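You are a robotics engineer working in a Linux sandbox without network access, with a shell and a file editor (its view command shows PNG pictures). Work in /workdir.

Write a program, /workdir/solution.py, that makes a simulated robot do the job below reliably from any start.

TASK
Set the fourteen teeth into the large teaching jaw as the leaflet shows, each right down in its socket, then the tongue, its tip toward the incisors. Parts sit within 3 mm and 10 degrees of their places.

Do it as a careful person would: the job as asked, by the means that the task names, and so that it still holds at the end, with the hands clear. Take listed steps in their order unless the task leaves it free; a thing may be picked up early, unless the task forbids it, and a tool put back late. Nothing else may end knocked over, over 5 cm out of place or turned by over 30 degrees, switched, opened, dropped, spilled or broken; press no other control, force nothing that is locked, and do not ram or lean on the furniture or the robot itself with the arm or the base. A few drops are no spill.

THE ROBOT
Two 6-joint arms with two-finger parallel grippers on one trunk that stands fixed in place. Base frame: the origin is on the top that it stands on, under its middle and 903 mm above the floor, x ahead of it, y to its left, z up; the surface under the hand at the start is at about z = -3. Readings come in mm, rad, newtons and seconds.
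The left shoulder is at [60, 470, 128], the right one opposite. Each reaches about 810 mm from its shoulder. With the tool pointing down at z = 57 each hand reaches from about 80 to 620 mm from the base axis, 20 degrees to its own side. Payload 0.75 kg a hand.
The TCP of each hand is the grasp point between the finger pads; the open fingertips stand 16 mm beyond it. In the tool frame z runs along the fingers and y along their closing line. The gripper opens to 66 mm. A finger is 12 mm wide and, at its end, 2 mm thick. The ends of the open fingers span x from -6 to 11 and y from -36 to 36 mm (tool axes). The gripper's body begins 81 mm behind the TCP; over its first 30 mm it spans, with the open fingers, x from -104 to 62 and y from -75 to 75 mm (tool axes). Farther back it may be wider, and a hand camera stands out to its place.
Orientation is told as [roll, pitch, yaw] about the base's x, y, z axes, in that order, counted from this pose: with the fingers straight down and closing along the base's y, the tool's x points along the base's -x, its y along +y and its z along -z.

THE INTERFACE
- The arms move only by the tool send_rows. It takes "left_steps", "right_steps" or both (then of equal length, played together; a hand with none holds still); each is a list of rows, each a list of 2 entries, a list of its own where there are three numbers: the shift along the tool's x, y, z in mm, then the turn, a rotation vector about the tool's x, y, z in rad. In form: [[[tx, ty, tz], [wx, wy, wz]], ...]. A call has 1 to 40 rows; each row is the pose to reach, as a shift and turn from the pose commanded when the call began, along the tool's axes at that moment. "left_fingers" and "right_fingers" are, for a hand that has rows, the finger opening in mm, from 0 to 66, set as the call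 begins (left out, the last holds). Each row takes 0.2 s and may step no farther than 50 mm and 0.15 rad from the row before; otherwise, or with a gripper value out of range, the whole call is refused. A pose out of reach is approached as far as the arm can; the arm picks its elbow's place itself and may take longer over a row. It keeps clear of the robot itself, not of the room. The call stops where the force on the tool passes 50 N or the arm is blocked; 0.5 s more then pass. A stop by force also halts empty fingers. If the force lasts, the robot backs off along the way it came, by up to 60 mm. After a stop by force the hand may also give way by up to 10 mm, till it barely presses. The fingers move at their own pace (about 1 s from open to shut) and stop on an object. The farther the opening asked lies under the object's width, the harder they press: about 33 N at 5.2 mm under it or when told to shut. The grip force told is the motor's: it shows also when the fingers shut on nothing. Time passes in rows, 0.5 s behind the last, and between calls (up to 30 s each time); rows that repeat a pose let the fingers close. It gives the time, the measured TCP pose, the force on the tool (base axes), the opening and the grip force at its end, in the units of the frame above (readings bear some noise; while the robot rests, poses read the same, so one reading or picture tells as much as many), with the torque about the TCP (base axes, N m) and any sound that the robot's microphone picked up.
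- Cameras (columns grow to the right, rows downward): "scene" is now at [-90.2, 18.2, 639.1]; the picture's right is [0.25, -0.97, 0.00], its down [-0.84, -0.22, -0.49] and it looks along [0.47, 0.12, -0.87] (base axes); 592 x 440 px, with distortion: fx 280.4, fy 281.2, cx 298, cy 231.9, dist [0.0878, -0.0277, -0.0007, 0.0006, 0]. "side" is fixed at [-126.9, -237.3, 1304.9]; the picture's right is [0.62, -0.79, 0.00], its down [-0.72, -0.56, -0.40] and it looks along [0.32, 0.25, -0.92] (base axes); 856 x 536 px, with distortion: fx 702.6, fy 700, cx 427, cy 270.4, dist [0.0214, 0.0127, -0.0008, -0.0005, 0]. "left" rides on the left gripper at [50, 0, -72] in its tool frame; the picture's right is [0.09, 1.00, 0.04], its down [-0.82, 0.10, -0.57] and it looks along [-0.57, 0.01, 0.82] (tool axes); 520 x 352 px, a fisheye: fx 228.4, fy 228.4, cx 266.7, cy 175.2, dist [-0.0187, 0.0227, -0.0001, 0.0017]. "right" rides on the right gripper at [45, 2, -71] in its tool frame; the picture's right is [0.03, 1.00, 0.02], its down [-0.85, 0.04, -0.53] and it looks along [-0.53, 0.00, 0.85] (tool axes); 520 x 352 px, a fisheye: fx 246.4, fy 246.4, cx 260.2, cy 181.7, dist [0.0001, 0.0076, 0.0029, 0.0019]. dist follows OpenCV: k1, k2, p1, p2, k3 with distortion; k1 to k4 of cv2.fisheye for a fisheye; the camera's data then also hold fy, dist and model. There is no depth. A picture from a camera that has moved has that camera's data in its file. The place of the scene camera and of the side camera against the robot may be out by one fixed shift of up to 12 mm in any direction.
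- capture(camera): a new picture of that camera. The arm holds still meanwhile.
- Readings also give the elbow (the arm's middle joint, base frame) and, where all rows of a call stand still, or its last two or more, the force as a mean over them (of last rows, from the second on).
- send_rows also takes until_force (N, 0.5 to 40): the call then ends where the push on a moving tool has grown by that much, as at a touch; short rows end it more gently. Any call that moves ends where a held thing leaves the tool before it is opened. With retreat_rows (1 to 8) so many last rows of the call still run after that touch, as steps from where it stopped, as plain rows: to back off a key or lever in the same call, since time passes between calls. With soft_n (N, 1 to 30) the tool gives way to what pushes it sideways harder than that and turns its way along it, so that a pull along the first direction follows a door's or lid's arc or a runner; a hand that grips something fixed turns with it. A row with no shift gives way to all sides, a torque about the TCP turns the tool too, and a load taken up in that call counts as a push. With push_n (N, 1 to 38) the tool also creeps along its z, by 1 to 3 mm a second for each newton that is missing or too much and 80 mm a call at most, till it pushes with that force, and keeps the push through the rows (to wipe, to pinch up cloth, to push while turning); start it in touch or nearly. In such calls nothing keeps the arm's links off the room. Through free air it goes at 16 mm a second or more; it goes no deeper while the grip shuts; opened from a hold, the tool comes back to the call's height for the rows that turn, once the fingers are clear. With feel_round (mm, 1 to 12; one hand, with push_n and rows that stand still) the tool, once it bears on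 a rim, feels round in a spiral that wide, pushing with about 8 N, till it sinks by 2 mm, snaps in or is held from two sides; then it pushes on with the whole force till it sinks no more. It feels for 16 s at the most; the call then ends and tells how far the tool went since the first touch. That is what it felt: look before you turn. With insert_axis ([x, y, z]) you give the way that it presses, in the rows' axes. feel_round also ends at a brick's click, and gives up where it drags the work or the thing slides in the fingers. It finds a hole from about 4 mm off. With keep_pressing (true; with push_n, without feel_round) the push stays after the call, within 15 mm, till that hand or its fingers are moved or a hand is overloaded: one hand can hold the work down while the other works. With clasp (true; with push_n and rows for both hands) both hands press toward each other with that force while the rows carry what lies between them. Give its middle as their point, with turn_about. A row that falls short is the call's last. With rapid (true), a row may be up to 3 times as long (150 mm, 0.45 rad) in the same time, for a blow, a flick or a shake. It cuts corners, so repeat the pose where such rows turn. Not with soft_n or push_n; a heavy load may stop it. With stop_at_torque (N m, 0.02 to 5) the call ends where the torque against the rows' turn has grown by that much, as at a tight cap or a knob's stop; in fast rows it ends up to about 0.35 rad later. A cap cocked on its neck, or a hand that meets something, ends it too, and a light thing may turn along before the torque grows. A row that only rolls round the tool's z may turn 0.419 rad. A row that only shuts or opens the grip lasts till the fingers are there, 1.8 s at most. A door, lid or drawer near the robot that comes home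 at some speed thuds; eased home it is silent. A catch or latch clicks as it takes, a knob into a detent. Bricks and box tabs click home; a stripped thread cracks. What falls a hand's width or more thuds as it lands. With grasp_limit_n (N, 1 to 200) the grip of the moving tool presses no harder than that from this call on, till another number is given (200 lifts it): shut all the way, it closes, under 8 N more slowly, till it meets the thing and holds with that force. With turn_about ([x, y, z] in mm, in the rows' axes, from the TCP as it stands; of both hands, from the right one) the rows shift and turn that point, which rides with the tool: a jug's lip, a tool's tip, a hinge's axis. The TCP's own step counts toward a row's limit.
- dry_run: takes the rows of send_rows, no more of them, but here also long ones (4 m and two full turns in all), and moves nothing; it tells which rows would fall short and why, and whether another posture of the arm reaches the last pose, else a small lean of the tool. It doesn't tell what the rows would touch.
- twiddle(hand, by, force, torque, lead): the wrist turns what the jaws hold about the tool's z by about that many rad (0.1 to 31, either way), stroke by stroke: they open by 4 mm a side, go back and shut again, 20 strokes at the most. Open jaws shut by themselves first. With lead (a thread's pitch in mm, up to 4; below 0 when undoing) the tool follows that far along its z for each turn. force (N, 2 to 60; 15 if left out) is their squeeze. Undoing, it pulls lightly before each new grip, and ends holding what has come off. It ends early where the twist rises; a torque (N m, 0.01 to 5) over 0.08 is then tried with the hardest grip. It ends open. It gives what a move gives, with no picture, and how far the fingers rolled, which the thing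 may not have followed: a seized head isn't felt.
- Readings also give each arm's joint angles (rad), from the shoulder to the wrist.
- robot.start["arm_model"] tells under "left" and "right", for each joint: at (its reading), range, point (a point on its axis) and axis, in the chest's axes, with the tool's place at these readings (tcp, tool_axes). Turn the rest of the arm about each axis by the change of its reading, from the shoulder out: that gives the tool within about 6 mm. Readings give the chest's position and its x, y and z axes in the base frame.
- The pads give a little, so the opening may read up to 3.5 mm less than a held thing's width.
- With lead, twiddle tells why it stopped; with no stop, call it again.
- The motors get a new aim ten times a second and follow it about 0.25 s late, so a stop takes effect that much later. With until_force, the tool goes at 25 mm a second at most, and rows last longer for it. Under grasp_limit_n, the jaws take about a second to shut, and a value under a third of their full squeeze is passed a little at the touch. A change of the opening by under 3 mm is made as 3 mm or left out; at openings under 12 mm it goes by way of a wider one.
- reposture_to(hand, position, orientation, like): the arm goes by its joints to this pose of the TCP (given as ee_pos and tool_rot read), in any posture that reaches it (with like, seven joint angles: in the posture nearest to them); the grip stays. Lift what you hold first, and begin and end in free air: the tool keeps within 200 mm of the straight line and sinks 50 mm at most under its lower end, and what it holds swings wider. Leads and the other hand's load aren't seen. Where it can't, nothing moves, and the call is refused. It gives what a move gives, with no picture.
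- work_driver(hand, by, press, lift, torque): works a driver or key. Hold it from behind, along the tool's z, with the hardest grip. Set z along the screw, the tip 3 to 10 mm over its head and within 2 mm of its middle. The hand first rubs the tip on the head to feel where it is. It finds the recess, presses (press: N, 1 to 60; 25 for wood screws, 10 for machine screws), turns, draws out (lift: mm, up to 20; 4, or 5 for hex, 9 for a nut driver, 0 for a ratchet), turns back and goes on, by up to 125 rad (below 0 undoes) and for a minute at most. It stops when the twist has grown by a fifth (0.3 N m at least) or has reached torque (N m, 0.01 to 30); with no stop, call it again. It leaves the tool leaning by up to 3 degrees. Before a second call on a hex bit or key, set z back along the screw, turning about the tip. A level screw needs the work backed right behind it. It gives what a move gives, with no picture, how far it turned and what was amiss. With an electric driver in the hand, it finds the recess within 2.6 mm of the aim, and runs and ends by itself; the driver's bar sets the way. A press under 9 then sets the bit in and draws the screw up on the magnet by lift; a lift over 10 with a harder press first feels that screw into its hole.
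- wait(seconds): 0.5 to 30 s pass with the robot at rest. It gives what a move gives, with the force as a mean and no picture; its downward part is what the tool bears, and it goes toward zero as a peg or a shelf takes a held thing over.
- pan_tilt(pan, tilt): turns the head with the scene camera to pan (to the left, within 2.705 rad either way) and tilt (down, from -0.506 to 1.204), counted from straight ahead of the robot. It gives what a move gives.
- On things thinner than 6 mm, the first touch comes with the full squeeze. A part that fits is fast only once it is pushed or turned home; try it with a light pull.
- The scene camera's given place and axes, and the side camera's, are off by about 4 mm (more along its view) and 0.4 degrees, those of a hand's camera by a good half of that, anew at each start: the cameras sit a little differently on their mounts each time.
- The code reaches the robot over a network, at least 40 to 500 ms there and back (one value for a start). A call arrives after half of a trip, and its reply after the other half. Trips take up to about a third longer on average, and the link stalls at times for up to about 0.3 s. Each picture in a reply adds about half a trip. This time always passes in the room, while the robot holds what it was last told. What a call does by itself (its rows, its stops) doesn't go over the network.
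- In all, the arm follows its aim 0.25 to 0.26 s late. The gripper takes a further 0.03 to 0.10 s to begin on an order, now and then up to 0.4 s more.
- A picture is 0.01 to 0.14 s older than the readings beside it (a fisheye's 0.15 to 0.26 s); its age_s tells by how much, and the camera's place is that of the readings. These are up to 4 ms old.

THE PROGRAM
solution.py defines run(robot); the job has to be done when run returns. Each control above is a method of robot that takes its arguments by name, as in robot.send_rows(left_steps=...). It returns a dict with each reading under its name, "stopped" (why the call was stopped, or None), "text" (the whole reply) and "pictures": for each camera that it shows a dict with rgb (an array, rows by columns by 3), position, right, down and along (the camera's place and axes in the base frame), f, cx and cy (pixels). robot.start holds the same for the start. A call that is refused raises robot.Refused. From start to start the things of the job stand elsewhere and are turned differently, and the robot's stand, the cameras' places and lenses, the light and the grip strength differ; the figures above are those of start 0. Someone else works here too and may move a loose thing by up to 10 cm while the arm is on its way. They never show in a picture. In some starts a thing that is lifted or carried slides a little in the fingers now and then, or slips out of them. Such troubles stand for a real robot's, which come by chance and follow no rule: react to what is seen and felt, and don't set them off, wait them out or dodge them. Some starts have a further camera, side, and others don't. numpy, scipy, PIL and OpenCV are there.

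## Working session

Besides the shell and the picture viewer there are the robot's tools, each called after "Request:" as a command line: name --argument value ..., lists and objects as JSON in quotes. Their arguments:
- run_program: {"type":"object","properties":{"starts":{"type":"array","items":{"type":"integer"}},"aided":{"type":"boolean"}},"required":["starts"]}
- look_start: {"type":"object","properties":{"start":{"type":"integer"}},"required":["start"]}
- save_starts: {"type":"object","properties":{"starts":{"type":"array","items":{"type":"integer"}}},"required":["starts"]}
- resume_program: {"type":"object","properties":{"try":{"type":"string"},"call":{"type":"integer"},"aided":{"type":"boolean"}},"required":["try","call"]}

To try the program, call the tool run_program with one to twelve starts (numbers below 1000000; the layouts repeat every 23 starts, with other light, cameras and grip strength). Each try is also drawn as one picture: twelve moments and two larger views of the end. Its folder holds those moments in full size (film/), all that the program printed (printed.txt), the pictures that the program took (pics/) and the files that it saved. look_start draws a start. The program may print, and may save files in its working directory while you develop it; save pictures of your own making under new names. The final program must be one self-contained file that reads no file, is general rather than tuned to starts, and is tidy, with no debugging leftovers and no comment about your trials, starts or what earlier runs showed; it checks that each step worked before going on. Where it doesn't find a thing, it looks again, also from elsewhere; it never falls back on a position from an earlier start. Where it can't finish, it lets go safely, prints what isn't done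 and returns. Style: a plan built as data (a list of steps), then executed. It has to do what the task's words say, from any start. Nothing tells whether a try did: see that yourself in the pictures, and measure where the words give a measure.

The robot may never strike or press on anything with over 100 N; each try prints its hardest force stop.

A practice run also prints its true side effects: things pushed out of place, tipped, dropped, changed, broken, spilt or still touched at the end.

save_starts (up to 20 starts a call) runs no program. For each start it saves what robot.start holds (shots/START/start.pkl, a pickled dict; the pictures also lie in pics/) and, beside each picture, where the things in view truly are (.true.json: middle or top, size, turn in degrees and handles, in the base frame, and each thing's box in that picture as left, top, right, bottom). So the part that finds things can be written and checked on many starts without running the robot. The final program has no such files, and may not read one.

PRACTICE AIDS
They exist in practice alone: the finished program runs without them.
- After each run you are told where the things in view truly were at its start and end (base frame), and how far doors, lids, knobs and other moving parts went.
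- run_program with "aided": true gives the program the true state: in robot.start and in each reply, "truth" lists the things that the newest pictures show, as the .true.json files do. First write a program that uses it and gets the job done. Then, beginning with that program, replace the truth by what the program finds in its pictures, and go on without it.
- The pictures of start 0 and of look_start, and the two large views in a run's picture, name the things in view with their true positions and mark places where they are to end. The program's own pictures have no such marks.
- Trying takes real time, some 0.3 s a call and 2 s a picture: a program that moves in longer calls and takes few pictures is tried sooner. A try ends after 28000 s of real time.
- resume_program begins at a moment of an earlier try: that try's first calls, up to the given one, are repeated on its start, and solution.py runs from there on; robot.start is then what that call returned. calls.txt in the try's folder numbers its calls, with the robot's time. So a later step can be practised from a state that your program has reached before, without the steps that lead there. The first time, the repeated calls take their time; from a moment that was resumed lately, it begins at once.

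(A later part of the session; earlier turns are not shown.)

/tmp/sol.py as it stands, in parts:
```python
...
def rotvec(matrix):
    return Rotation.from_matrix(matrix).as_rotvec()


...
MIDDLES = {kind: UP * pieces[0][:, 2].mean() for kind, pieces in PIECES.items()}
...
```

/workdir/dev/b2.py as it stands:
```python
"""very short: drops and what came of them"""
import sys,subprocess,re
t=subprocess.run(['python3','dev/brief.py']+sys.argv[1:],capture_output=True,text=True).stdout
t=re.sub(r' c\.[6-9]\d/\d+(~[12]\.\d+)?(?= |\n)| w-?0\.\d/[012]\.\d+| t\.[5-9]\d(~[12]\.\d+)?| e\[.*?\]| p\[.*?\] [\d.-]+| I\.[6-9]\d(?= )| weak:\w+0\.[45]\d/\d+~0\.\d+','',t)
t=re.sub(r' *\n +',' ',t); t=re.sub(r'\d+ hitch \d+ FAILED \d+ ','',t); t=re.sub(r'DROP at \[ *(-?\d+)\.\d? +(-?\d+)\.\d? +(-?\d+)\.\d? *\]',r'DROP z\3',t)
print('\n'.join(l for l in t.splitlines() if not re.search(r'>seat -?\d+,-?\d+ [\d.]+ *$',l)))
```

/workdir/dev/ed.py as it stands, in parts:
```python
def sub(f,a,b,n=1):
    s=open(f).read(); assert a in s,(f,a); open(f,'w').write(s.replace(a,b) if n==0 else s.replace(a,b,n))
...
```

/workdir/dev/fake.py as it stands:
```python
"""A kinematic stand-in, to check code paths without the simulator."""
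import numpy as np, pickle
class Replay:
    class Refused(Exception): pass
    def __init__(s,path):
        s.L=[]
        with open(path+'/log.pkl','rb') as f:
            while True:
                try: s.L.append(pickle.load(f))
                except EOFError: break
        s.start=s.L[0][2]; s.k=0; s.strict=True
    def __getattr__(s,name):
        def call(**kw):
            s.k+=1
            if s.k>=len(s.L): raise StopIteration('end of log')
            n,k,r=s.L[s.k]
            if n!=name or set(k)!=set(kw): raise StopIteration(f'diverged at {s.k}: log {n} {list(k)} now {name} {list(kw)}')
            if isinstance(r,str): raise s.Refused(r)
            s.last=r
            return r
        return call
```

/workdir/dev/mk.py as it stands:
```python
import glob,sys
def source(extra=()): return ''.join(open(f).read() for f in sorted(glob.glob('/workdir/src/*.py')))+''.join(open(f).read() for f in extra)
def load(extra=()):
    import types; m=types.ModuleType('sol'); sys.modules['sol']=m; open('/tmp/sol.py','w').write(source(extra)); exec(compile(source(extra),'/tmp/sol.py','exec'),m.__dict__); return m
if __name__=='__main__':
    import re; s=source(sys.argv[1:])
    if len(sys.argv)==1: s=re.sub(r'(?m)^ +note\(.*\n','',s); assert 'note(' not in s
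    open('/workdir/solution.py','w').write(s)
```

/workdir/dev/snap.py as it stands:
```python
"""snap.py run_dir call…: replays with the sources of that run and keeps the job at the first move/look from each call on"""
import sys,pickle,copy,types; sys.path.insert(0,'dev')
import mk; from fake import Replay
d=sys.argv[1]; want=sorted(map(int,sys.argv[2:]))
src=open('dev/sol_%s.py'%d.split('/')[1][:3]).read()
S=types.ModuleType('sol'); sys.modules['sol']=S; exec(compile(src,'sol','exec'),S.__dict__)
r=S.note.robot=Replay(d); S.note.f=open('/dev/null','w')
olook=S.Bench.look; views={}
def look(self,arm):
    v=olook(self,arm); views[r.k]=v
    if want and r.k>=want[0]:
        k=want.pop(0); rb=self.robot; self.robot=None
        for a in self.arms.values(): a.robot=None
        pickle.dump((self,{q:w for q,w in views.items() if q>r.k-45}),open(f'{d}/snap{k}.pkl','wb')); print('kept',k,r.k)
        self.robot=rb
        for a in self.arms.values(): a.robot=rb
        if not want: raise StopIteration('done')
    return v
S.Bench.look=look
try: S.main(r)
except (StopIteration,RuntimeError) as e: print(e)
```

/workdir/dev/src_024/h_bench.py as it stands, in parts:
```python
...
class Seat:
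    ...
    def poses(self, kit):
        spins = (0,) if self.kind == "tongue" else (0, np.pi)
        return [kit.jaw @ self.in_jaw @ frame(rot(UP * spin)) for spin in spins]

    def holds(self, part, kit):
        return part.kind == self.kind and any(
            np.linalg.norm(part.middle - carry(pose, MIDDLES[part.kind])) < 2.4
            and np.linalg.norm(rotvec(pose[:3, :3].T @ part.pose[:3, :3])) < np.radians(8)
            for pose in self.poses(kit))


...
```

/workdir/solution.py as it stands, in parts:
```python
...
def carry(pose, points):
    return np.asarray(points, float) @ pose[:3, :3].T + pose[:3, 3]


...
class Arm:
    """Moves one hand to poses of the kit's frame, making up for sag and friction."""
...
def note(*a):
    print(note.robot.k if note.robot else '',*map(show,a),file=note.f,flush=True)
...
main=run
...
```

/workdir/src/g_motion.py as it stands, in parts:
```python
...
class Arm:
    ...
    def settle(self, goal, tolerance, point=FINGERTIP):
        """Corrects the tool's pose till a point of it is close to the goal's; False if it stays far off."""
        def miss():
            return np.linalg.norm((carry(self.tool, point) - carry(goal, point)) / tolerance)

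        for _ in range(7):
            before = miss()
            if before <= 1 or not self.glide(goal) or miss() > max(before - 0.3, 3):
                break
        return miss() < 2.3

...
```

```bash
cd /workdir && export OMP_NUM_THREADS=1; cat > dev/t46.py <<'E'
import sys,types; sys.path.insert(0,'dev')
from fake import Replay
import numpy as np
d=sys.argv[1]; last=int(sys.argv[2])
src=open(d+'/solution.py').read()
S=types.ModuleType('sol'); sys.modules['sol']=S; exec(compile(src,'sol','exec'),S.__dict__)
r=S.note.robot=Replay(d); S.note.f=open('/dev/null','w')
og,os_=S.Arm.glide,S.Arm.settle
def settle(self,goal,tol,point=S.FINGERTIP):
    L=[]; e=lambda:L.append('%s F%.0f'%(S.carry(self.tool,point)-S.carry(goal,point),np.linalg.norm(self.reply[self.hand+'_contact_force'])))
    def glide(s,*a,**k): x=og(s,*a,**k); e(); return x
    e(); S.Arm.glide=glide; ok=os_(self,goal,tol,point); S.Arm.glide=og
    if not ok or len(L)>3: print(r.k,self.hand,tol,ok,*L,'q',self.q)
    if r.k>last: raise StopIteration
    return ok
S.Arm.settle=settle
try: S.main(r)
except (StopIteration,RuntimeError) as e: print(e)
E
(python3 dev/t46.py runs/028_start105 230; python3 dev/t46.py runs/028_start111 178) > /tmp/a.txt & python3 dev/t46.py runs/028_start108 202; wait; cat /tmp/a.txt
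```

```text
113 left (1.5, 1.5, 5) True [-0.9 -1.4 -0.9] F2 [ 0.3 -1.7 -1.4] F6 [ 0.7 -1.5 -1.5] F7 [ 1.6 -0.6 -1.5] F7 [ 1.  -0.1 -1.1] F8 q [ 0.9  0.5  1.4 -0.3  1.1  1. ]
182 left 1.3 True [ 1.1 -0.8  0.7] F2 [ 1.5 -0.3  1. ] F6 [ 0.  -1.  -1.2] F3 [-0.  -0.9 -0.1] F6 q [0.6 0.5 1.5 0.2 1.  0.6]
204 right 1.3 False [ 0.7 -0.1 -1.3] F3 [ 2.2  0.9 -3.1] F3 q [1.4 0.7 1.4 0.2 0.5 2.8]

213 left (1.2, 1.2, 4) True [-2.   0.3  2. ] F12 [-1.1 -0.5 -0.3] F6 [-1.1 -0.5 -0.2] F6 [ 0.7  0.  -1.1] F11 q [ 1.1  0.8  0.7 -0.1  1.6  1.6]
232 right 1.3 False [-0.9 -1.  -1.7] F3 [ 0.3 -0.1 -4.6] F8 q [1.2 0.9 0.9 0.7 1.  2. ]

109 left (1.2, 1.2, 4) True [-1.2  0.2 -1.2] F3 [-1.6 -0.4 -3. ] F9 [-1.6 -0.4 -3. ] F8 [-1.2 -0.2 -2.9] F12 [-0.9 -0.2 -1. ] F3 q [ 1.2  0.8  0.8 -0.4  1.4  1. ]
149 right 1.3 True [-1.1 -0.7 -1.1] F3 [ 0.2 -1.  -2.3] F5 [ 1.1 -1.2 -1.5] F5 [-0.5 -0.6 -0.3] F3 q [ 1.4  0.1  2.3 -0.4  0.4 -2.2]
180 right 1.3 False [-0.7 -1.4 -0.3] F2 [ 1.7 -0.6 -4. ] F2 q [0.8 0.6 1.4 0.2 1.4 0.6]
```

```bash
cd /workdir && export OMP_NUM_THREADS=1 && python3 - <<'E'
import sys; sys.path.insert(0,'dev')
from ed import *
sub('src/g_motion.py','''            before = miss()
            if before <= 1 or not self.glide(goal) or miss() > max(before - 0.3, 3):
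                break
''','''            if miss() <= 1 or not self.glide(goal) or np.linalg.norm(self.reply[self.hand + "_contact_force"]) > 28:
                break
''')
sub('src/h_bench.py','''        return part.kind == self.kind and any(
            np.linalg.norm(part.middle - carry(pose, MIDDLES[part.kind])) < 2.4
            and np.linalg.norm(rotvec(pose[:3, :3].T @ part.pose[:3, :3])) < np.radians(8)
            for pose in self.poses(kit))
''','''        """Whether a part sits here; a tilt counts half, since the socket leaves no room for one."""
        return part.kind == self.kind and any(
            np.linalg.norm(part.middle - carry(pose, MIDDLES[part.kind])) < 2.4
            and np.linalg.norm(rotvec(pose[:3, :3].T @ part.pose[:3, :3]) * [0.5, 0.5, 1]) < np.radians(8)
            for pose in self.poses(kit))
''')
E
cat > dev/t47.py <<'E'
import sys,glob,pickle,numpy as np
for d in sys.argv[1:]:
    f=open(d+'/log.pkl','rb'); F=[]
    while True:
        try: n,kw,r=pickle.load(f)
        except Exception: break
        if n=='send_rows' and isinstance(r,dict):
            h='left' if 'left_steps' in kw else 'right'; F.append(np.linalg.norm(r[h+'_contact_force']))
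    print(d,np.round(np.percentile(F,[50,90,99,100])))
E
python3 dev/t47.py runs/028_* runs/024_start33; sed -n '/^214 ==/,/left/p' runs/028_start107/notes.txt;  sed -n '/^415 ==/,/^480/p' runs/028_start103/notes.txt | head -30
```

```text
runs/028_start101 [ 3.  8. 13. 15.]
runs/028_start102 [ 3.  8. 13. 14.]
runs/028_start103 [ 3.  8. 13. 14.]
runs/028_start104 [ 3.  9. 13. 15.]
runs/028_start105 [ 4.  9. 13. 14.]
runs/028_start106 [ 4.  9. 13. 14.]
runs/028_start107 [ 3.  9. 13. 16.]
runs/028_start108 [ 4.  9. 13. 14.]
runs/028_start109 [ 3. 10. 13. 16.]
runs/028_start110 [ 3.  8. 13. 13.]
runs/028_start111 [ 3. 10. 13. 15.]
runs/028_start33 [ 3.  8. 14. 16.]
runs/024_start33 [ 4. 32. 46. 48.]
214 == pre(145 -185 2 t81 m0.77) right y tilt 50.00 to seat [66.9 -8.8 25.2|0 0 66] 7.08
217 confirm premolar 1 0.78 90 0.56
220 confirm premolar 1 0.76 107 0.41
226 closed 1.52 20.60 22.10
231 inspect 0.69 [0.2 0.1 -0.3|-0 -1 0]
236 track 0.37 29 1.24
236 hitch
241 inspect 0.73 [1.7 -0.1 1.4|0 -0 -1]
246 track 0.37 31 1.28
246 hitch
251 inspect 0.68 [0.1 0.0 -0.2|-0 0 -0]
256 track 0.37 31 1.07
261 entered [-0.3 0.6 24.1|-0 0 -0] 32.30
262 track 0.47 21 1.50
265 pressed [0.5 0.7 -1.2|0 -0 -0] 10.00
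271 confirm premolar 2 0.85 29 0.43
271 left [0.2 0.3 -0.2|-1 0 -0]
415 == inc(237 -64 44 t0 m0.58) right x tilt 10.00 to seat [9.0 -61.7 27.7|0 0 9] 3.02
417 confirm incisor 1 0.66 53 0.14
421 confirm incisor 1 0.61 82 0.61
424 closed 0.59 14.80 16.10
429 track 0.64 47 1.04
431 entered [0.3 1.1 22.4|-0 0 -0] 29.80
432 track 0.79 39 0.27
435 pressed [-0.2 0.2 -1.2|0 -0 0] 10.90
441 confirm incisor 2 0.46 58 1.71
441 left [-0.0 -1.7 0.4|11 -0 -1]
441 == inc(9 -63 72 t11 m0.79) right x tilt 10.00 to seat [9.0 -61.7 27.7|-0 -0 -171] 3.49
443 confirm incisor 1 0.46 36 2.48
446 confirm incisor 1 0.67 55 0.91
448 closed 0.84 14.60 16.10
454 inspect 0.63 [-1.5 -0.3 2.0|1 -12 1]
454 inspect 0.76 [-3.1 -0.2 2.2|1 -9 1]
459 track 0.74 36 1.14
460 entered [-1.8 -0.4 21.8|0 0 -0] 29.80
461 track 0.82 30 0.47
464 pressed [0.4 -0.9 -1.9|-0 -0 -0] 2.20
470 confirm incisor 2 0.55 55 0.39
470 left [0.2 -0.3 -0.0|-0 -0 -1]
470 == inc(161 -71 44 t0 m0.62) right y tilt -0.00 to seat [26.1 -56.6 27.7|-0 -0 -155] 3.49
472 confirm incisor 1 0.67 46 0.44
475 confirm incisor 1 0.83 74 0.25
478 closed 1.17 12.60 13.75
483 track 0.85 21 0.19
485 entered [-1.1 -0.1 21.5|0 0 0] 29.80
486 track 0.97 18 0.15
489 pressed [0.3 -0.3 0.4|-0 -0 -0] 13.60
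```

```bash
cd /workdir && python3 dev/mk.py dev/log.py && python3 -c "import ast;ast.parse(open('solution.py').read())" && sed -i "s#src=open('dev/sol_%s.py'%d.split('/')\[1\]\[:3\]).read()#src=open(d+'/solution.py').read()#" dev/snap.py && grep -n "^src" dev/snap.py
```

```text
5:src=open(d+'/solution.py').read()
```

Request:
run_program --starts '[112,113,114,115,116,117,118,119,120,121,122,123]'

```text
start 112: the program ran to its end; ended at 1061 s after 482 calls; force stops 0; side effects: none; picture: runs/029_start112/film.png
truly, at the start (base frame, mm): large incisor middle [248.0, 119.0, 36.0], turned 125.0 degrees; large incisor middle [298.0, -243.0, 40.0], turned 7.0 degrees; large canine middle [313.0, 178.0, 45.0], turned 66.0 degrees; large premolar middle [206.0, -42.0, 29.0], turned 163.0 degrees; large premolar middle [356.0, 149.0, 37.0], turned -139.0 degrees; large molar middle [354.0, -244.0, 37.0], turned -98.0 degrees; large molar middle [489.0, 237.0, 26.0], turned -129.0 degrees; large incisor middle [319.0, -307.0, 36.0], turned -135.0 degrees; large incisor middle [382.0, 199.0, 36.0], turned -12.0 degrees; large canine middle [219.0, -250.0, 42.0], turned 170.0 degrees; large premolar middle [193.0, 67.0, 29.0], turned -24.0 degrees; large premolar middle [487.0, -323.0, 29.0], turned -57.0 degrees; large molar middle [472.0, 117.0, 34.0], turned -141.0 degrees; large molar middle [295.0, 46.0, 34.0], turned -140.0 degrees; model tongue middle [429.0, -289.0, 33.0], turned -91.0 degrees; large teaching jaw middle [348.0, -73.0, 37.0], turned -91.0 degrees
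truly, at the end (base frame, mm): large incisor middle [291.0, -98.0, 64.0], turned 114.0 degrees; large incisor middle [286.0, -63.0, 64.0], turned 77.0 degrees; large canine middle [303.0, -30.0, 63.0], turned 51.0 degrees; large premolar middle [320.0, -17.0, 62.0], turned 34.0 degrees; large premolar middle [341.0, -6.0, 62.0], turned 22.0 degrees; large molar middle [364.0, -150.0, 63.0], turned 166.0 degrees; large molar middle [367.0, 2.0, 63.0], turned -167.0 degrees; large incisor middle [286.0, -81.0, 64.0], turned 99.0 degrees; large incisor middle [292.0, -47.0, 64.0], turned -117.0 degrees; large canine middle [302.0, -115.0, 63.0], turned -48.0 degrees; large premolar middle [337.0, -141.0, 62.0], turned 156.0 degrees; large premolar middle [318.0, -129.0, 62.0], turned 143.0 degrees; large molar middle [400.0, 7.0, 63.0], turned -172.0 degrees; large molar middle [397.0, -156.0, 63.0], turned 172.0 degrees; model tongue middle [385.0, -74.0, 48.0], turned 179.0 degrees; rumpled scrub top middle [344.0, 408.0, 44.0], its own corners (two of the hem, then the upper outer ends) [[350.0, 314.0, 3.0], [325.0, 419.0, 2.0], [471.0, 325.0, 12.0], [283.0, 341.0, 1.0]], the middle of its top edge [378.0, 518.0, 5.0], 12% lying open
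real 1348 cpu 82

start 113: the program ran to its end; ended at 1244 s after 527 calls; force stops 0; side effects: none; picture: runs/029_start113/film.png
truly, at the start (base frame, mm): large incisor middle [255.0, 163.0, 36.0], turned 74.0 degrees; large incisor middle [290.0, -159.0, 38.0], turned -178.0 degrees; large canine middle [294.0, 256.0, 44.0], turned -46.0 degrees; large premolar middle [295.0, -276.0, 36.0], turned -162.0 degrees; large premolar middle [367.0, 213.0, 36.0], turned -165.0 degrees; large molar middle [340.0, -213.0, 33.0], turned 121.0 degrees; large molar middle [398.0, 299.0, 33.0], turned 138.0 degrees; large incisor middle [285.0, -258.0, 36.0], turned 107.0 degrees; large incisor middle [357.0, 275.0, 36.0], turned 79.0 degrees; large canine middle [258.0, -153.0, 41.0], turned 105.0 degrees; large premolar middle [180.0, 154.0, 28.0], turned -10.0 degrees; large premolar middle [190.0, -115.0, 28.0], turned 94.0 degrees; large molar middle [417.0, 178.0, 38.0], turned -105.0 degrees; large molar middle [311.0, 214.0, 33.0], turned -20.0 degrees; model tongue middle [421.0, -201.0, 32.0], turned -90.0 degrees; large teaching jaw middle [334.0, 9.0, 37.0], turned -90.0 degrees
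truly, at the end (base frame, mm): large incisor middle [278.0, 35.0, 63.0], turned 66.0 degrees; large incisor middle [274.0, 0.0, 63.0], turned 98.0 degrees; large canine middle [290.0, 51.0, 61.0], turned -133.0 degrees; large premolar middle [326.0, -57.0, 61.0], turned 157.0 degrees; large premolar middle [306.0, 64.0, 61.0], turned -146.0 degrees; large molar middle [352.0, -66.0, 61.0], turned 166.0 degrees; large molar middle [351.0, 84.0, 61.0], turned 15.0 degrees; large incisor middle [279.0, -17.0, 63.0], turned -65.0 degrees; large incisor middle [274.0, 17.0, 63.0], turned -97.0 degrees; large canine middle [289.0, -33.0, 61.0], turned 134.0 degrees; large premolar middle [325.0, 75.0, 61.0], turned -156.0 degrees; large premolar middle [306.0, -47.0, 61.0], turned 147.0 degrees; large molar middle [383.0, 90.0, 61.0], turned 8.0 degrees; large molar middle [385.0, -71.0, 61.0], turned 174.0 degrees; model tongue middle [371.0, 10.0, 47.0], turned -180.0 degrees; rumpled scrub top middle [318.0, 491.0, 43.0], its own corners (two of the hem, then the upper outer ends) [[327.0, 397.0, 3.0], [299.0, 501.0, 1.0], [447.0, 411.0, 12.0], [259.0, 421.0, 1.0]], the middle of its top edge [349.0, 602.0, 4.0], 12% lying open
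real 1653 cpu 144

start 114: the program ran to its end; ended at 1001 s after 515 calls; force stops 0; side effects: none; picture: runs/029_start114/film.png
truly, at the start (base frame, mm): large incisor middle [216.0, 76.0, 27.0], turned 97.0 degrees; large incisor middle [288.0, -220.0, 27.0], turned -80.0 degrees; large canine middle [283.0, 156.0, 33.0], turned 28.0 degrees; large premolar middle [249.0, -366.0, 28.0], turned 39.0 degrees; large premolar middle [459.0, 52.0, 20.0], turned 174.0 degrees; large molar middle [360.0, -241.0, 29.0], turned 105.0 degrees; large molar middle [377.0, 233.0, 25.0], turned 149.0 degrees; large incisor middle [292.0, -337.0, 27.0], turned -109.0 degrees; large incisor middle [321.0, 205.0, 27.0], turned -34.0 degrees; large canine middle [248.0, -250.0, 36.0], turned -166.0 degrees; large premolar middle [208.0, -49.0, 28.0], turned 44.0 degrees; large premolar middle [262.0, -304.0, 28.0], turned 114.0 degrees; large molar middle [447.0, 107.0, 25.0], turned 160.0 degrees; large molar middle [284.0, 99.0, 28.0], turned 88.0 degrees; model tongue middle [441.0, -279.0, 24.0], turned -85.0 degrees; large teaching jaw middle [337.0, -70.0, 28.0], turned -85.0 degrees
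truly, at the end (base frame, mm): large incisor middle [282.0, -100.0, 55.0], turned 120.0 degrees; large incisor middle [274.0, -65.0, 55.0], turned -93.0 degrees; large canine middle [288.0, -30.0, 54.0], turned 52.0 degrees; large premolar middle [334.0, -138.0, 53.0], turned -18.0 degrees; large premolar middle [323.0, -3.0, 53.0], turned -150.0 degrees; large molar middle [394.0, -148.0, 54.0], turned 174.0 degrees; large molar middle [361.0, -144.0, 54.0], turned -9.0 degrees; large incisor middle [276.0, -83.0, 55.0], turned 102.0 degrees; large incisor middle [277.0, -48.0, 55.0], turned 66.0 degrees; large canine middle [294.0, -116.0, 54.0], turned 138.0 degrees; large premolar middle [304.0, -14.0, 53.0], turned 39.0 degrees; large premolar middle [313.0, -129.0, 53.0], turned -29.0 degrees; large molar middle [382.0, 17.0, 54.0], turned -168.0 degrees; large molar middle [349.0, 8.0, 54.0], turned -162.0 degrees; model tongue middle [375.0, -67.0, 39.0], turned -175.0 degrees; rumpled scrub top middle [286.0, 410.0, 34.0], its own corners (two of the hem, then the upper outer ends) [[301.0, 317.0, -6.0], [266.0, 419.0, -8.0], [421.0, 340.0, 2.0], [232.0, 336.0, -8.0]], the middle of its top edge [309.0, 522.0, -5.0], 12% lying open
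real 1350 cpu 99

start 115: the program ran to its end; ended at 1663 s after 713 calls; force stops 0; side effects: none; picture: runs/029_start115/film.png
truly, at the start (base frame, mm): large incisor middle [257.0, 207.0, 37.0], turned -117.0 degrees; large incisor middle [304.0, -123.0, 34.0], turned -83.0 degrees; large canine middle [313.0, 261.0, 39.0], turned 149.0 degrees; large premolar middle [199.0, -148.0, 27.0], turned 130.0 degrees; large premolar middle [483.0, 166.0, 35.0], turned 102.0 degrees; large molar middle [341.0, -180.0, 32.0], turned -16.0 degrees; large molar middle [511.0, 304.0, 24.0], turned -179.0 degrees; large incisor middle [287.0, -205.0, 34.0], turned -163.0 degrees; large incisor middle [403.0, 274.0, 34.0], turned -15.0 degrees; large canine middle [268.0, -122.0, 39.0], turned 102.0 degrees; large premolar middle [214.0, 278.0, 27.0], turned -169.0 degrees; large premolar middle [189.0, 11.0, 6.0], turned 89.0 degrees; large molar middle [480.0, 260.0, 32.0], turned -2.0 degrees; large molar middle [374.0, 240.0, 32.0], turned 84.0 degrees; model tongue middle [440.0, -189.0, 31.0], turned -91.0 degrees; large teaching jaw middle [356.0, 31.0, 35.0], turned -91.0 degrees
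truly, at the end (base frame, mm): large incisor middle [294.0, 23.0, 62.0], turned 102.0 degrees; large incisor middle [300.0, 59.0, 62.0], turned -117.0 degrees; large canine middle [311.0, 75.0, 61.0], turned 47.0 degrees; large premolar middle [326.0, -26.0, 60.0], turned 145.0 degrees; large premolar middle [329.0, 88.0, 60.0], turned 32.0 degrees; large molar middle [373.0, -47.0, 61.0], turned -14.0 degrees; large molar middle [410.0, 113.0, 61.0], turned -174.0 degrees; large incisor middle [298.0, 5.0, 62.0], turned 112.0 degrees; large incisor middle [294.0, 41.0, 62.0], turned -101.0 degrees; large canine middle [309.0, -12.0, 61.0], turned 129.0 degrees; large premolar middle [349.0, 99.0, 60.0], turned 23.0 degrees; large premolar middle [346.0, -37.0, 60.0], turned 157.0 degrees; large molar middle [376.0, 108.0, 61.0], turned 13.0 degrees; large molar middle [406.0, -54.0, 61.0], turned 173.0 degrees; model tongue middle [395.0, 30.0, 46.0], turned -180.0 degrees; rumpled scrub top middle [353.0, 513.0, 41.0], its own corners (two of the hem, then the upper outer ends) [[359.0, 419.0, 1.0], [334.0, 524.0, -1.0], [480.0, 430.0, 9.0], [292.0, 445.0, -2.0]], the middle of its top edge [387.0, 623.0, 2.0], 12% lying open
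real 2134 cpu 324

start 116: the program ran to its end; ended at 1074 s after 530 calls; force stops 0; side effects: none; picture: runs/029_start116/film.png
truly, at the start (base frame, mm): large incisor middle [270.0, 111.0, 27.0], turned -145.0 degrees; large incisor middle [286.0, -233.0, 27.0], turned 113.0 degrees; large canine middle [336.0, 207.0, 36.0], turned 80.0 degrees; large premolar middle [214.0, -230.0, 28.0], turned 173.0 degrees; large premolar middle [485.0, -102.0, 20.0], turned -88.0 degrees; large molar middle [342.0, -249.0, 25.0], turned -27.0 degrees; large molar middle [356.0, 250.0, 25.0], turned -156.0 degrees; large incisor middle [298.0, -271.0, 27.0], turned 35.0 degrees; large incisor middle [398.0, 203.0, 30.0], turned 0.0 degrees; large canine middle [246.0, -210.0, 36.0], turned -137.0 degrees; large premolar middle [216.0, 208.0, 20.0], turned 63.0 degrees; large premolar middle [239.0, -318.0, 28.0], turned -138.0 degrees; large molar middle [424.0, 162.0, 25.0], turned -49.0 degrees; large molar middle [330.0, 127.0, 29.0], turned -104.0 degrees; model tongue middle [431.0, -266.0, 24.0], turned -94.0 degrees; large teaching jaw middle [359.0, -46.0, 28.0], turned -94.0 degrees
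truly, at the end (base frame, mm): large incisor middle [301.0, -69.0, 55.0], turned -68.0 degrees; large incisor middle [297.0, -33.0, 55.0], turned 78.0 degrees; large canine middle [316.0, -1.0, 54.0], turned 45.0 degrees; large premolar middle [354.0, 21.0, 53.0], turned -159.0 degrees; large premolar middle [345.0, -113.0, 53.0], turned -27.0 degrees; large molar middle [372.0, -123.0, 54.0], turned -17.0 degrees; large molar middle [381.0, 29.0, 54.0], turned 10.0 degrees; large incisor middle [296.0, -52.0, 55.0], turned -85.0 degrees; large incisor middle [304.0, -16.0, 55.0], turned 61.0 degrees; large canine middle [311.0, -86.0, 54.0], turned -51.0 degrees; large premolar middle [334.0, 12.0, 53.0], turned 29.0 degrees; large premolar middle [327.0, -101.0, 53.0], turned 143.0 degrees; large molar middle [404.0, -132.0, 54.0], turned -11.0 degrees; large molar middle [414.0, 32.0, 54.0], turned 4.0 degrees; model tongue middle [396.0, -48.0, 39.0], turned 176.0 degrees; rumpled scrub top middle [376.0, 435.0, 35.0], its own corners (two of the hem, then the upper outer ends) [[379.0, 341.0, -6.0], [358.0, 447.0, -8.0], [500.0, 347.0, 3.0], [312.0, 370.0, -8.0]], the middle of its top edge [416.0, 543.0, -4.0], 12% lying open
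real 1394 cpu 108

start 117: the program ran to its end; ended at 983 s after 468 calls; force stops 0; side effects: none; picture: runs/029_start117/film.png
truly, at the start (base frame, mm): large incisor middle [238.0, 228.0, 31.0], turned 54.0 degrees; large incisor middle [301.0, -127.0, 34.0], turned 107.0 degrees; large canine middle [297.0, 287.0, 40.0], turned 132.0 degrees; large premolar middle [448.0, -253.0, 24.0], turned -158.0 degrees; large premolar middle [284.0, 249.0, 32.0], turned -91.0 degrees; large molar middle [355.0, -125.0, 32.0], turned 99.0 degrees; large molar middle [232.0, 338.0, 22.0], turned 156.0 degrees; large incisor middle [289.0, -186.0, 31.0], turned -39.0 degrees; large incisor middle [364.0, 269.0, 31.0], turned 56.0 degrees; large canine middle [247.0, -128.0, 40.0], turned -32.0 degrees; large premolar middle [456.0, 362.0, 24.0], turned 101.0 degrees; large premolar middle [323.0, -231.0, 32.0], turned 127.0 degrees; large molar middle [453.0, 260.0, 29.0], turned -51.0 degrees; large molar middle [473.0, 7.0, 22.0], turned -88.0 degrees; model tongue middle [449.0, -117.0, 25.0], turned 56.0 degrees; large teaching jaw middle [342.0, 42.0, 32.0], turned -88.0 degrees
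truly, at the end (base frame, mm): large incisor middle [286.0, 66.0, 59.0], turned -115.0 degrees; large incisor middle [287.0, 15.0, 59.0], turned 117.0 degrees; large canine middle [297.0, 82.0, 57.0], turned 50.0 degrees; large premolar middle [335.0, -24.0, 56.0], turned 158.0 degrees; large premolar middle [331.0, 107.0, 56.0], turned 25.0 degrees; large molar middle [361.0, -32.0, 57.0], turned -13.0 degrees; large molar middle [389.0, 123.0, 57.0], turned 8.0 degrees; large incisor middle [281.0, 49.0, 59.0], turned -95.0 degrees; large incisor middle [281.0, 31.0, 59.0], turned 101.0 degrees; large canine middle [298.0, -1.0, 57.0], turned -49.0 degrees; large premolar middle [313.0, 96.0, 56.0], turned -145.0 degrees; large premolar middle [315.0, -15.0, 56.0], turned -32.0 degrees; large molar middle [357.0, 117.0, 57.0], turned 15.0 degrees; large molar middle [393.0, -37.0, 57.0], turned 175.0 degrees; model tongue middle [378.0, 43.0, 43.0], turned -179.0 degrees; rumpled scrub top middle [316.0, 523.0, 39.0], its own corners (two of the hem, then the upper outer ends) [[326.0, 429.0, -1.0], [297.0, 533.0, -3.0], [447.0, 446.0, 8.0], [258.0, 452.0, -3.0]], the middle of its top edge [345.0, 634.0, 1.0], 12% lying open
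real 1273 cpu 80

start 118: the program ran to its end; ended at 1141 s after 482 calls; force stops 0; side effects: none; picture: runs/029_start118/film.png
truly, at the start (base frame, mm): large incisor middle [250.0, 69.0, 32.0], turned -43.0 degrees; large incisor middle [277.0, -261.0, 32.0], turned -84.0 degrees; large canine middle [269.0, 176.0, 38.0], turned -156.0 degrees; large premolar middle [207.0, -292.0, 25.0], turned 77.0 degrees; large premolar middle [467.0, -21.0, 33.0], turned 52.0 degrees; large molar middle [338.0, -301.0, 30.0], turned -85.0 degrees; large molar middle [208.0, 237.0, 22.0], turned 132.0 degrees; large incisor middle [306.0, -339.0, 36.0], turned 60.0 degrees; large incisor middle [363.0, 203.0, 32.0], turned -176.0 degrees; large canine middle [246.0, -258.0, 41.0], turned 63.0 degrees; large premolar middle [347.0, 231.0, 25.0], turned -148.0 degrees; large premolar middle [227.0, -340.0, 33.0], turned -6.0 degrees; large molar middle [443.0, 141.0, 30.0], turned -101.0 degrees; large molar middle [300.0, 93.0, 34.0], turned 80.0 degrees; model tongue middle [440.0, -298.0, 29.0], turned -88.0 degrees; large teaching jaw middle [346.0, -80.0, 33.0], turned -88.0 degrees
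truly, at the end (base frame, mm): large incisor middle [287.0, -55.0, 61.0], turned -113.0 degrees; large incisor middle [283.0, -72.0, 61.0], turned -98.0 degrees; large canine middle [298.0, -37.0, 59.0], turned -131.0 degrees; large premolar middle [318.0, -139.0, 58.0], turned 148.0 degrees; large premolar middle [339.0, -149.0, 58.0], turned -22.0 degrees; large molar middle [367.0, -157.0, 59.0], turned -12.0 degrees; large molar middle [395.0, 6.0, 59.0], turned 9.0 degrees; large incisor middle [283.0, -91.0, 61.0], turned -80.0 degrees; large incisor middle [288.0, -109.0, 61.0], turned 118.0 degrees; large canine middle [301.0, -125.0, 59.0], turned 137.0 degrees; large premolar middle [335.0, -11.0, 58.0], turned 26.0 degrees; large premolar middle [315.0, -22.0, 58.0], turned -145.0 degrees; large molar middle [362.0, -2.0, 59.0], turned 16.0 degrees; large molar middle [400.0, -163.0, 59.0], turned -3.0 degrees; model tongue middle [384.0, -79.0, 45.0], turned -178.0 degrees; rumpled scrub top middle [319.0, 401.0, 39.0], its own corners (two of the hem, then the upper outer ends) [[329.0, 307.0, -2.0], [299.0, 411.0, -4.0], [450.0, 324.0, 7.0], [261.0, 330.0, -4.0]], the middle of its top edge [348.0, 512.0, 0.0], 12% lying open
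real 1485 cpu 83

start 119: the program ran to its end; ended at 1025 s after 498 calls; force stops 0; side effects: none; picture: runs/029_start119/film.png
truly, at the start (base frame, mm): large incisor middle [238.0, 144.0, 35.0], turned 177.0 degrees; large incisor middle [337.0, -217.0, 35.0], turned 60.0 degrees; large canine middle [282.0, 191.0, 40.0], turned -70.0 degrees; large premolar middle [208.0, -202.0, 27.0], turned -15.0 degrees; large premolar middle [372.0, 173.0, 35.0], turned -35.0 degrees; large molar middle [478.0, -5.0, 32.0], turned -8.0 degrees; large molar middle [457.0, 223.0, 32.0], turned -165.0 degrees; large incisor middle [335.0, -288.0, 35.0], turned -111.0 degrees; large incisor middle [358.0, 217.0, 38.0], turned 92.0 degrees; large canine middle [258.0, -208.0, 40.0], turned -161.0 degrees; large premolar middle [361.0, 261.0, 35.0], turned -48.0 degrees; large premolar middle [433.0, -344.0, 35.0], turned 56.0 degrees; large molar middle [415.0, 185.0, 32.0], turned 33.0 degrees; large molar middle [300.0, 129.0, 35.0], turned -95.0 degrees; model tongue middle [459.0, -261.0, 31.0], turned -86.0 degrees; large teaching jaw middle [353.0, -45.0, 36.0], turned -86.0 degrees
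truly, at the end (base frame, mm): large incisor middle [292.0, -22.0, 63.0], turned 67.0 degrees; large incisor middle [289.0, -59.0, 63.0], turned -78.0 degrees; large canine middle [302.0, -5.0, 62.0], turned -129.0 degrees; large premolar middle [328.0, -106.0, 61.0], turned -29.0 degrees; large premolar middle [338.0, 24.0, 61.0], turned 28.0 degrees; large molar middle [411.0, -126.0, 62.0], turned -3.0 degrees; large molar middle [366.0, 35.0, 62.0], turned -162.0 degrees; large incisor middle [296.0, -76.0, 63.0], turned -62.0 degrees; large incisor middle [288.0, -40.0, 63.0], turned 86.0 degrees; large canine middle [309.0, -92.0, 62.0], turned -45.0 degrees; large premolar middle [348.0, -116.0, 61.0], turned 161.0 degrees; large premolar middle [320.0, 12.0, 61.0], turned 38.0 degrees; large molar middle [377.0, -122.0, 62.0], turned -9.0 degrees; large molar middle [399.0, 44.0, 62.0], turned 11.0 degrees; model tongue middle [392.0, -42.0, 47.0], turned -176.0 degrees; rumpled scrub top middle [305.0, 434.0, 40.0], its own corners (two of the hem, then the upper outer ends) [[320.0, 341.0, 0.0], [286.0, 444.0, -2.0], [440.0, 364.0, 9.0], [251.0, 361.0, -2.0]], the middle of its top edge [329.0, 547.0, 1.0], 12% lying open
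real 1383 cpu 101

start 120: the program ran to its end; ended at 1096 s after 499 calls; force stops 0; side effects: none; picture: runs/029_start120/film.png
truly, at the start (base frame, mm): large incisor middle [244.0, 127.0, 35.0], turned 47.0 degrees; large incisor middle [324.0, -209.0, 35.0], turned 172.0 degrees; large canine middle [309.0, 192.0, 37.0], turned 78.0 degrees; large premolar middle [224.0, -314.0, 24.0], turned -52.0 degrees; large premolar middle [300.0, 88.0, 32.0], turned -41.0 degrees; large molar middle [379.0, -205.0, 32.0], turned -88.0 degrees; large molar middle [496.0, 219.0, 7.0], turned -174.0 degrees; large incisor middle [331.0, -261.0, 31.0], turned 118.0 degrees; large incisor middle [365.0, 199.0, 31.0], turned -121.0 degrees; large canine middle [278.0, -190.0, 37.0], turned 69.0 degrees; large premolar middle [285.0, 263.0, 24.0], turned 93.0 degrees; large premolar middle [208.0, -200.0, 24.0], turned 120.0 degrees; large molar middle [431.0, 140.0, 32.0], turned 94.0 degrees; large molar middle [276.0, 151.0, 29.0], turned 22.0 degrees; model tongue middle [459.0, -243.0, 28.0], turned -86.0 degrees; large teaching jaw middle [358.0, -36.0, 32.0], turned -86.0 degrees
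truly, at the end (base frame, mm): large incisor middle [303.0, -65.0, 59.0], turned 120.0 degrees; large incisor middle [296.0, -49.0, 59.0], turned 105.0 degrees; large canine middle [309.0, 3.0, 58.0], turned -124.0 degrees; large premolar middle [354.0, -103.0, 57.0], turned -20.0 degrees; large premolar middle [325.0, 19.0, 57.0], turned -143.0 degrees; large molar middle [381.0, -110.0, 58.0], turned 171.0 degrees; large molar middle [413.0, -114.0, 58.0], turned 177.0 degrees; large incisor middle [295.0, -31.0, 59.0], turned 83.0 degrees; large incisor middle [299.0, -13.0, 59.0], turned 69.0 degrees; large canine middle [315.0, -81.0, 58.0], turned 136.0 degrees; large premolar middle [344.0, 30.0, 57.0], turned -153.0 degrees; large premolar middle [333.0, -94.0, 57.0], turned 151.0 degrees; large molar middle [402.0, 49.0, 58.0], turned -169.0 degrees; large molar middle [370.0, 41.0, 58.0], turned -163.0 degrees; model tongue middle [394.0, -33.0, 43.0], turned -176.0 degrees; rumpled scrub top middle [310.0, 444.0, 39.0], its own corners (two of the hem, then the upper outer ends) [[325.0, 351.0, -2.0], [290.0, 453.0, -3.0], [444.0, 373.0, 7.0], [255.0, 371.0, -4.0]], the middle of its top edge [334.0, 556.0, 0.0], 12% lying open
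real 1369 cpu 87

start 121: the program ran to its end; ended at 1048 s after 443 calls; force stops 0; side effects: none; picture: runs/029_start121/film.png
truly, at the start (base frame, mm): large incisor middle [250.0, 109.0, 34.0], turned -174.0 degrees; large incisor middle [336.0, -203.0, 31.0], turned -29.0 degrees; large canine middle [310.0, 219.0, 36.0], turned 53.0 degrees; large premolar middle [214.0, -36.0, 24.0], turned 20.0 degrees; large premolar middle [482.0, 43.0, 24.0], turned 135.0 degrees; large molar middle [379.0, -220.0, 31.0], turned 4.0 degrees; large molar middle [205.0, 169.0, 21.0], turned 96.0 degrees; large incisor middle [348.0, -293.0, 31.0], turned 56.0 degrees; large incisor middle [368.0, 195.0, 34.0], turned -56.0 degrees; large canine middle [269.0, -226.0, 39.0], turned 79.0 degrees; large premolar middle [215.0, 64.0, 24.0], turned -174.0 degrees; large premolar middle [241.0, -287.0, 31.0], turned 90.0 degrees; large molar middle [433.0, 158.0, 28.0], turned 39.0 degrees; large molar middle [305.0, 140.0, 28.0], turned 9.0 degrees; model tongue middle [456.0, -259.0, 28.0], turned -87.0 degrees; large teaching jaw middle [360.0, -53.0, 32.0], turned -87.0 degrees
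truly, at the end (base frame, mm): large incisor middle [306.0, -82.0, 58.0], turned -63.0 degrees; large incisor middle [298.0, -47.0, 58.0], turned 86.0 degrees; large canine middle [313.0, -13.0, 57.0], turned -126.0 degrees; large premolar middle [329.0, 2.0, 56.0], turned -143.0 degrees; large premolar middle [347.0, 12.0, 56.0], turned -154.0 degrees; large molar middle [382.0, -126.0, 57.0], turned -10.0 degrees; large molar middle [414.0, -130.0, 57.0], turned -4.0 degrees; large incisor middle [300.0, -65.0, 58.0], turned -77.0 degrees; large incisor middle [303.0, -30.0, 58.0], turned 67.0 degrees; large canine middle [318.0, -97.0, 57.0], turned 135.0 degrees; large premolar middle [355.0, -120.0, 56.0], turned 160.0 degrees; large premolar middle [335.0, -110.0, 56.0], turned -31.0 degrees; large molar middle [404.0, 31.0, 57.0], turned 10.0 degrees; large molar middle [373.0, 23.0, 57.0], turned -164.0 degrees; model tongue middle [397.0, -50.0, 43.0], turned -177.0 degrees; rumpled scrub top middle [319.0, 427.0, 39.0], its own corners (two of the hem, then the upper outer ends) [[332.0, 334.0, -1.0], [299.0, 437.0, -3.0], [452.0, 355.0, 7.0], [263.0, 355.0, -4.0]], the middle of its top edge [344.0, 540.0, 0.0], 12% lying open
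real 1337 cpu 82

start 122: the program ran to its end; ended at 1059 s after 492 calls; force stops 0; side effects: none; picture: runs/029_start122/film.png
truly, at the start (base frame, mm): large incisor middle [255.0, 118.0, 29.0], turned -30.0 degrees; large incisor middle [308.0, -243.0, 32.0], turned -175.0 degrees; large canine middle [316.0, 173.0, 37.0], turned 122.0 degrees; large premolar middle [231.0, -330.0, 29.0], turned -107.0 degrees; large premolar middle [339.0, 57.0, 29.0], turned 155.0 degrees; large molar middle [385.0, -271.0, 26.0], turned 98.0 degrees; large molar middle [489.0, 235.0, 19.0], turned 34.0 degrees; large incisor middle [278.0, -322.0, 29.0], turned 107.0 degrees; large incisor middle [357.0, 175.0, 29.0], turned -136.0 degrees; large canine middle [276.0, -240.0, 34.0], turned 9.0 degrees; large premolar middle [211.0, 158.0, 22.0], turned 161.0 degrees; large premolar middle [202.0, -120.0, 22.0], turned 49.0 degrees; large molar middle [458.0, 122.0, 26.0], turned -63.0 degrees; large molar middle [327.0, 121.0, 26.0], turned -161.0 degrees; model tongue middle [439.0, -287.0, 26.0], turned -90.0 degrees; large teaching jaw middle [354.0, -75.0, 30.0], turned -90.0 degrees
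truly, at the end (base frame, mm): large incisor middle [299.0, -100.0, 56.0], turned -65.0 degrees; large incisor middle [293.0, -83.0, 56.0], turned -81.0 degrees; large canine middle [310.0, -33.0, 55.0], turned 49.0 degrees; large premolar middle [326.0, -19.0, 54.0], turned -146.0 degrees; large premolar middle [346.0, -8.0, 54.0], turned -156.0 degrees; large molar middle [372.0, -149.0, 55.0], turned 166.0 degrees; large molar middle [372.0, 0.0, 55.0], turned 14.0 degrees; large incisor middle [293.0, -65.0, 56.0], turned 82.0 degrees; large incisor middle [299.0, -49.0, 56.0], turned -115.0 degrees; large canine middle [309.0, -117.0, 55.0], turned -47.0 degrees; large premolar middle [346.0, -141.0, 54.0], turned 157.0 degrees; large premolar middle [326.0, -131.0, 54.0], turned 146.0 degrees; large molar middle [405.0, 5.0, 55.0], turned 7.0 degrees; large molar middle [403.0, -156.0, 55.0], turned 173.0 degrees; model tongue middle [391.0, -75.0, 41.0], turned 180.0 degrees; rumpled scrub top middle [342.0, 407.0, 37.0], its own corners (two of the hem, then the upper outer ends) [[350.0, 313.0, -4.0], [324.0, 418.0, -5.0], [471.0, 326.0, 5.0], [283.0, 338.0, -6.0]], the middle of its top edge [375.0, 517.0, -2.0], 12% lying open
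real 1469 cpu 158

start 123: the program ran to its end; ended at 1335 s after 562 calls; force stops 0; side effects: none; picture: runs/029_start123/film.png
truly, at the start (base frame, mm): large incisor middle [239.0, 92.0, 38.0], turned -101.0 degrees; large incisor middle [309.0, -246.0, 38.0], turned -77.0 degrees; large canine middle [290.0, 149.0, 40.0], turned -48.0 degrees; large premolar middle [501.0, -351.0, 28.0], turned -77.0 degrees; large premolar middle [371.0, 153.0, 35.0], turned -21.0 degrees; large molar middle [364.0, -244.0, 35.0], turned 2.0 degrees; large molar middle [294.0, 249.0, 25.0], turned -95.0 degrees; large incisor middle [313.0, -350.0, 35.0], turned -22.0 degrees; large incisor middle [343.0, 176.0, 35.0], turned 7.0 degrees; large canine middle [275.0, -236.0, 40.0], turned 42.0 degrees; large premolar middle [481.0, 167.0, 28.0], turned -89.0 degrees; large premolar middle [211.0, -204.0, 28.0], turned -135.0 degrees; large molar middle [496.0, -42.0, 12.0], turned 90.0 degrees; large molar middle [315.0, 65.0, 32.0], turned 29.0 degrees; model tongue middle [443.0, -285.0, 32.0], turned -88.0 degrees; large teaching jaw middle [348.0, -74.0, 36.0], turned -88.0 degrees
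truly, at the end (base frame, mm): large incisor middle [285.0, -67.0, 63.0], turned -96.0 degrees; large incisor middle [286.0, -85.0, 63.0], turned -80.0 degrees; large canine middle [301.0, -33.0, 61.0], turned -130.0 degrees; large premolar middle [322.0, -132.0, 60.0], turned -31.0 degrees; large premolar middle [342.0, -141.0, 60.0], turned 160.0 degrees; large molar middle [368.0, -149.0, 61.0], turned -11.0 degrees; large molar middle [363.0, 3.0, 61.0], turned 16.0 degrees; large incisor middle [292.0, -102.0, 63.0], turned -62.0 degrees; large incisor middle [290.0, -50.0, 63.0], turned -114.0 degrees; large canine middle [304.0, -119.0, 61.0], turned -46.0 degrees; large premolar middle [337.0, -7.0, 60.0], turned 25.0 degrees; large premolar middle [317.0, -18.0, 60.0], turned -145.0 degrees; large molar middle [395.0, 10.0, 61.0], turned -170.0 degrees; large molar middle [402.0, -154.0, 61.0], turned -4.0 degrees; model tongue middle [385.0, -72.0, 47.0], turned -178.0 degrees; rumpled scrub top middle [314.0, 407.0, 42.0], its own corners (two of the hem, then the upper outer ends) [[327.0, 313.0, 2.0], [295.0, 417.0, 0.0], [447.0, 332.0, 10.0], [258.0, 335.0, 0.0]], the middle of its top edge [342.0, 519.0, 3.0], 12% lying open
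real 1661 cpu 111
```

```bash
cd /workdir && python3 dev/b2.py runs/029_* | cut -c1-420
```

```text
##### runs/029_start112 15 moves
##### runs/029_start113 16 moves
 41 stock v16 n14 77 stock v32 n15 inc(270 -52 44 t1 m0.75)
77 mol(-170 85 46 t1 m0.76) left y10 >seat -81,50 2.65 89 hitch I.79[0.5 -0.0 1.3|4 -3 -2]
##### runs/029_start114 17 moves
 41 stock v16 n15 pre(285 -109 45 t0 m0.65) can(170 -101 56 t0 m0.65)
231 pre(285 -109 45 t0 m0.65) right y-0 >seat 66,-8 3.03 240 STOPPED send_rows stopped in row 7 (right hand): the held thing left the tool; the commanded pose is now the measured one stock v4 n15 pre(283 -102 45 t0 m0.72)
##### runs/029_start115 24 moves
 41 stock v16 n15 pre(23 -180 3 t81 m0.81)
120 mol(-205 13 40 t1 m0.85) left y40 >seat 81,50 4.78 123 jaw moved? False 0.40 112
470 ton(212 85 31 t1 m0.84) right y10 >seat 0,38 4.58 479 STOPPED send_rows stopped in row 6 (right hand): the held thing left the tool; the commanded pose is now the measured one 481 FAILED 491 stock v4 n15 ton(187 45 22 t140 m0.79)
491 ton(187 45 22 t140 m0.79) right rough180 >table 180,-190 55.19 504 STOPPED send_rows stopped in row 13 (right hand): the held thing left the tool; the commanded pose is now the measured one stock v4 n15 ton(160 43 23 t137 m0.72)
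538 ton(238 -190 8 t175 m0) right rough150 >table -211,-190 56.14 548 hitch c.05/120~3.32 560 FAILED 571 stock v4 n15 ton(-307 -183 8 t173 m0.79)
571 ton(-307 -183 8 t173 m0.79) left rough180 >table -180,-190 57.34 586 FAILED 595 stock v4 n15 
595 ton(-307 -183 7 t173 m0.81) left rough-165 >table -180,-190 55.32 w-0.6/3.91 c.76/127~5.06
616 ton(-185 -190 8 t174 m0) left rough135 >table -151,-190 46.16 c.03/138 646 FAILED 655 stock v4 n15 ton(-108 -206 21 t28 m0.81)
655 ton(-108 -206 21 t28 m0.81) left y20 >seat 0,38 8.69 t.45~2.19 t.47
##### runs/029_start116 18 moves
41 mol(202 -3 40 t1 m0.84) right y10 >seat 75,17 2.62 50 STOPPED send_rows stopped in row 5 (right hand): the held thing left the tool; the commanded pose is now the measured one 52 FAILED 62 stock v4 n15 mol(244 -18 25 t58 m0.71)
96 mol(-170 -39 45 t0 m0.83) left y10 >seat -81,50 2.81 t.47~1.95 t.48
124 mol(-211 52 40 t0 m0.85) left x50 >seat 81,50 5.56 126 jaw moved? False 0.45 103 c.59/80
##### runs/029_start117 15 moves
65 mol(170 10 43 t0 m0.79) right y10 >seat 75,17 2.73 t.40
##### runs/029_start118 16 moves
294 inc(250 -46 47 t1 m0.71) right x10 >seat 9,-61 3.03 c.58/53~3.60 318 FAILED 327 stock v4 n15 inc(9 -62 77 t1 m0.70)
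##### runs/029_start119 17 moves
116 mol(-215 75 41 t1 m0.73) left y10 >holder -170,-38 8.72 122 jaw moved? False 0.40 83
##### runs/029_start120 16 moves
 41 stock v16 n15 mol(-244 170 8 t78 m0.69)
##### runs/029_start121 15 moves
 41 stock v16 n15 inc(243 -25 43 t1 m0.64)
262 can(-277 -34 52 t0 m0.75) left y-0 >seat -42,-45 3.62 t.00
336 inc(-250 23 47 t0 m0.74) left y-0 >seat -26,-56 3.88 c.58/59
##### runs/029_start122 15 moves
 41 stock v16 n14 ton(213 85 30 t9 m0.57) 49 stock v19 n14 84 stock v35 n15 mol(-313 135 33 t1 m0.78)
##### runs/029_start123 18 moves
 41 stock v16 n15 pre(-32 166 7 t78 m0.56) 80 stock v31 n15 mol(-25 163 7 t76 m0.70)
156 mol(-25 163 7 t76 m0.70) right x100 >table 29,-192 21.92 w-0.2/3.79
```

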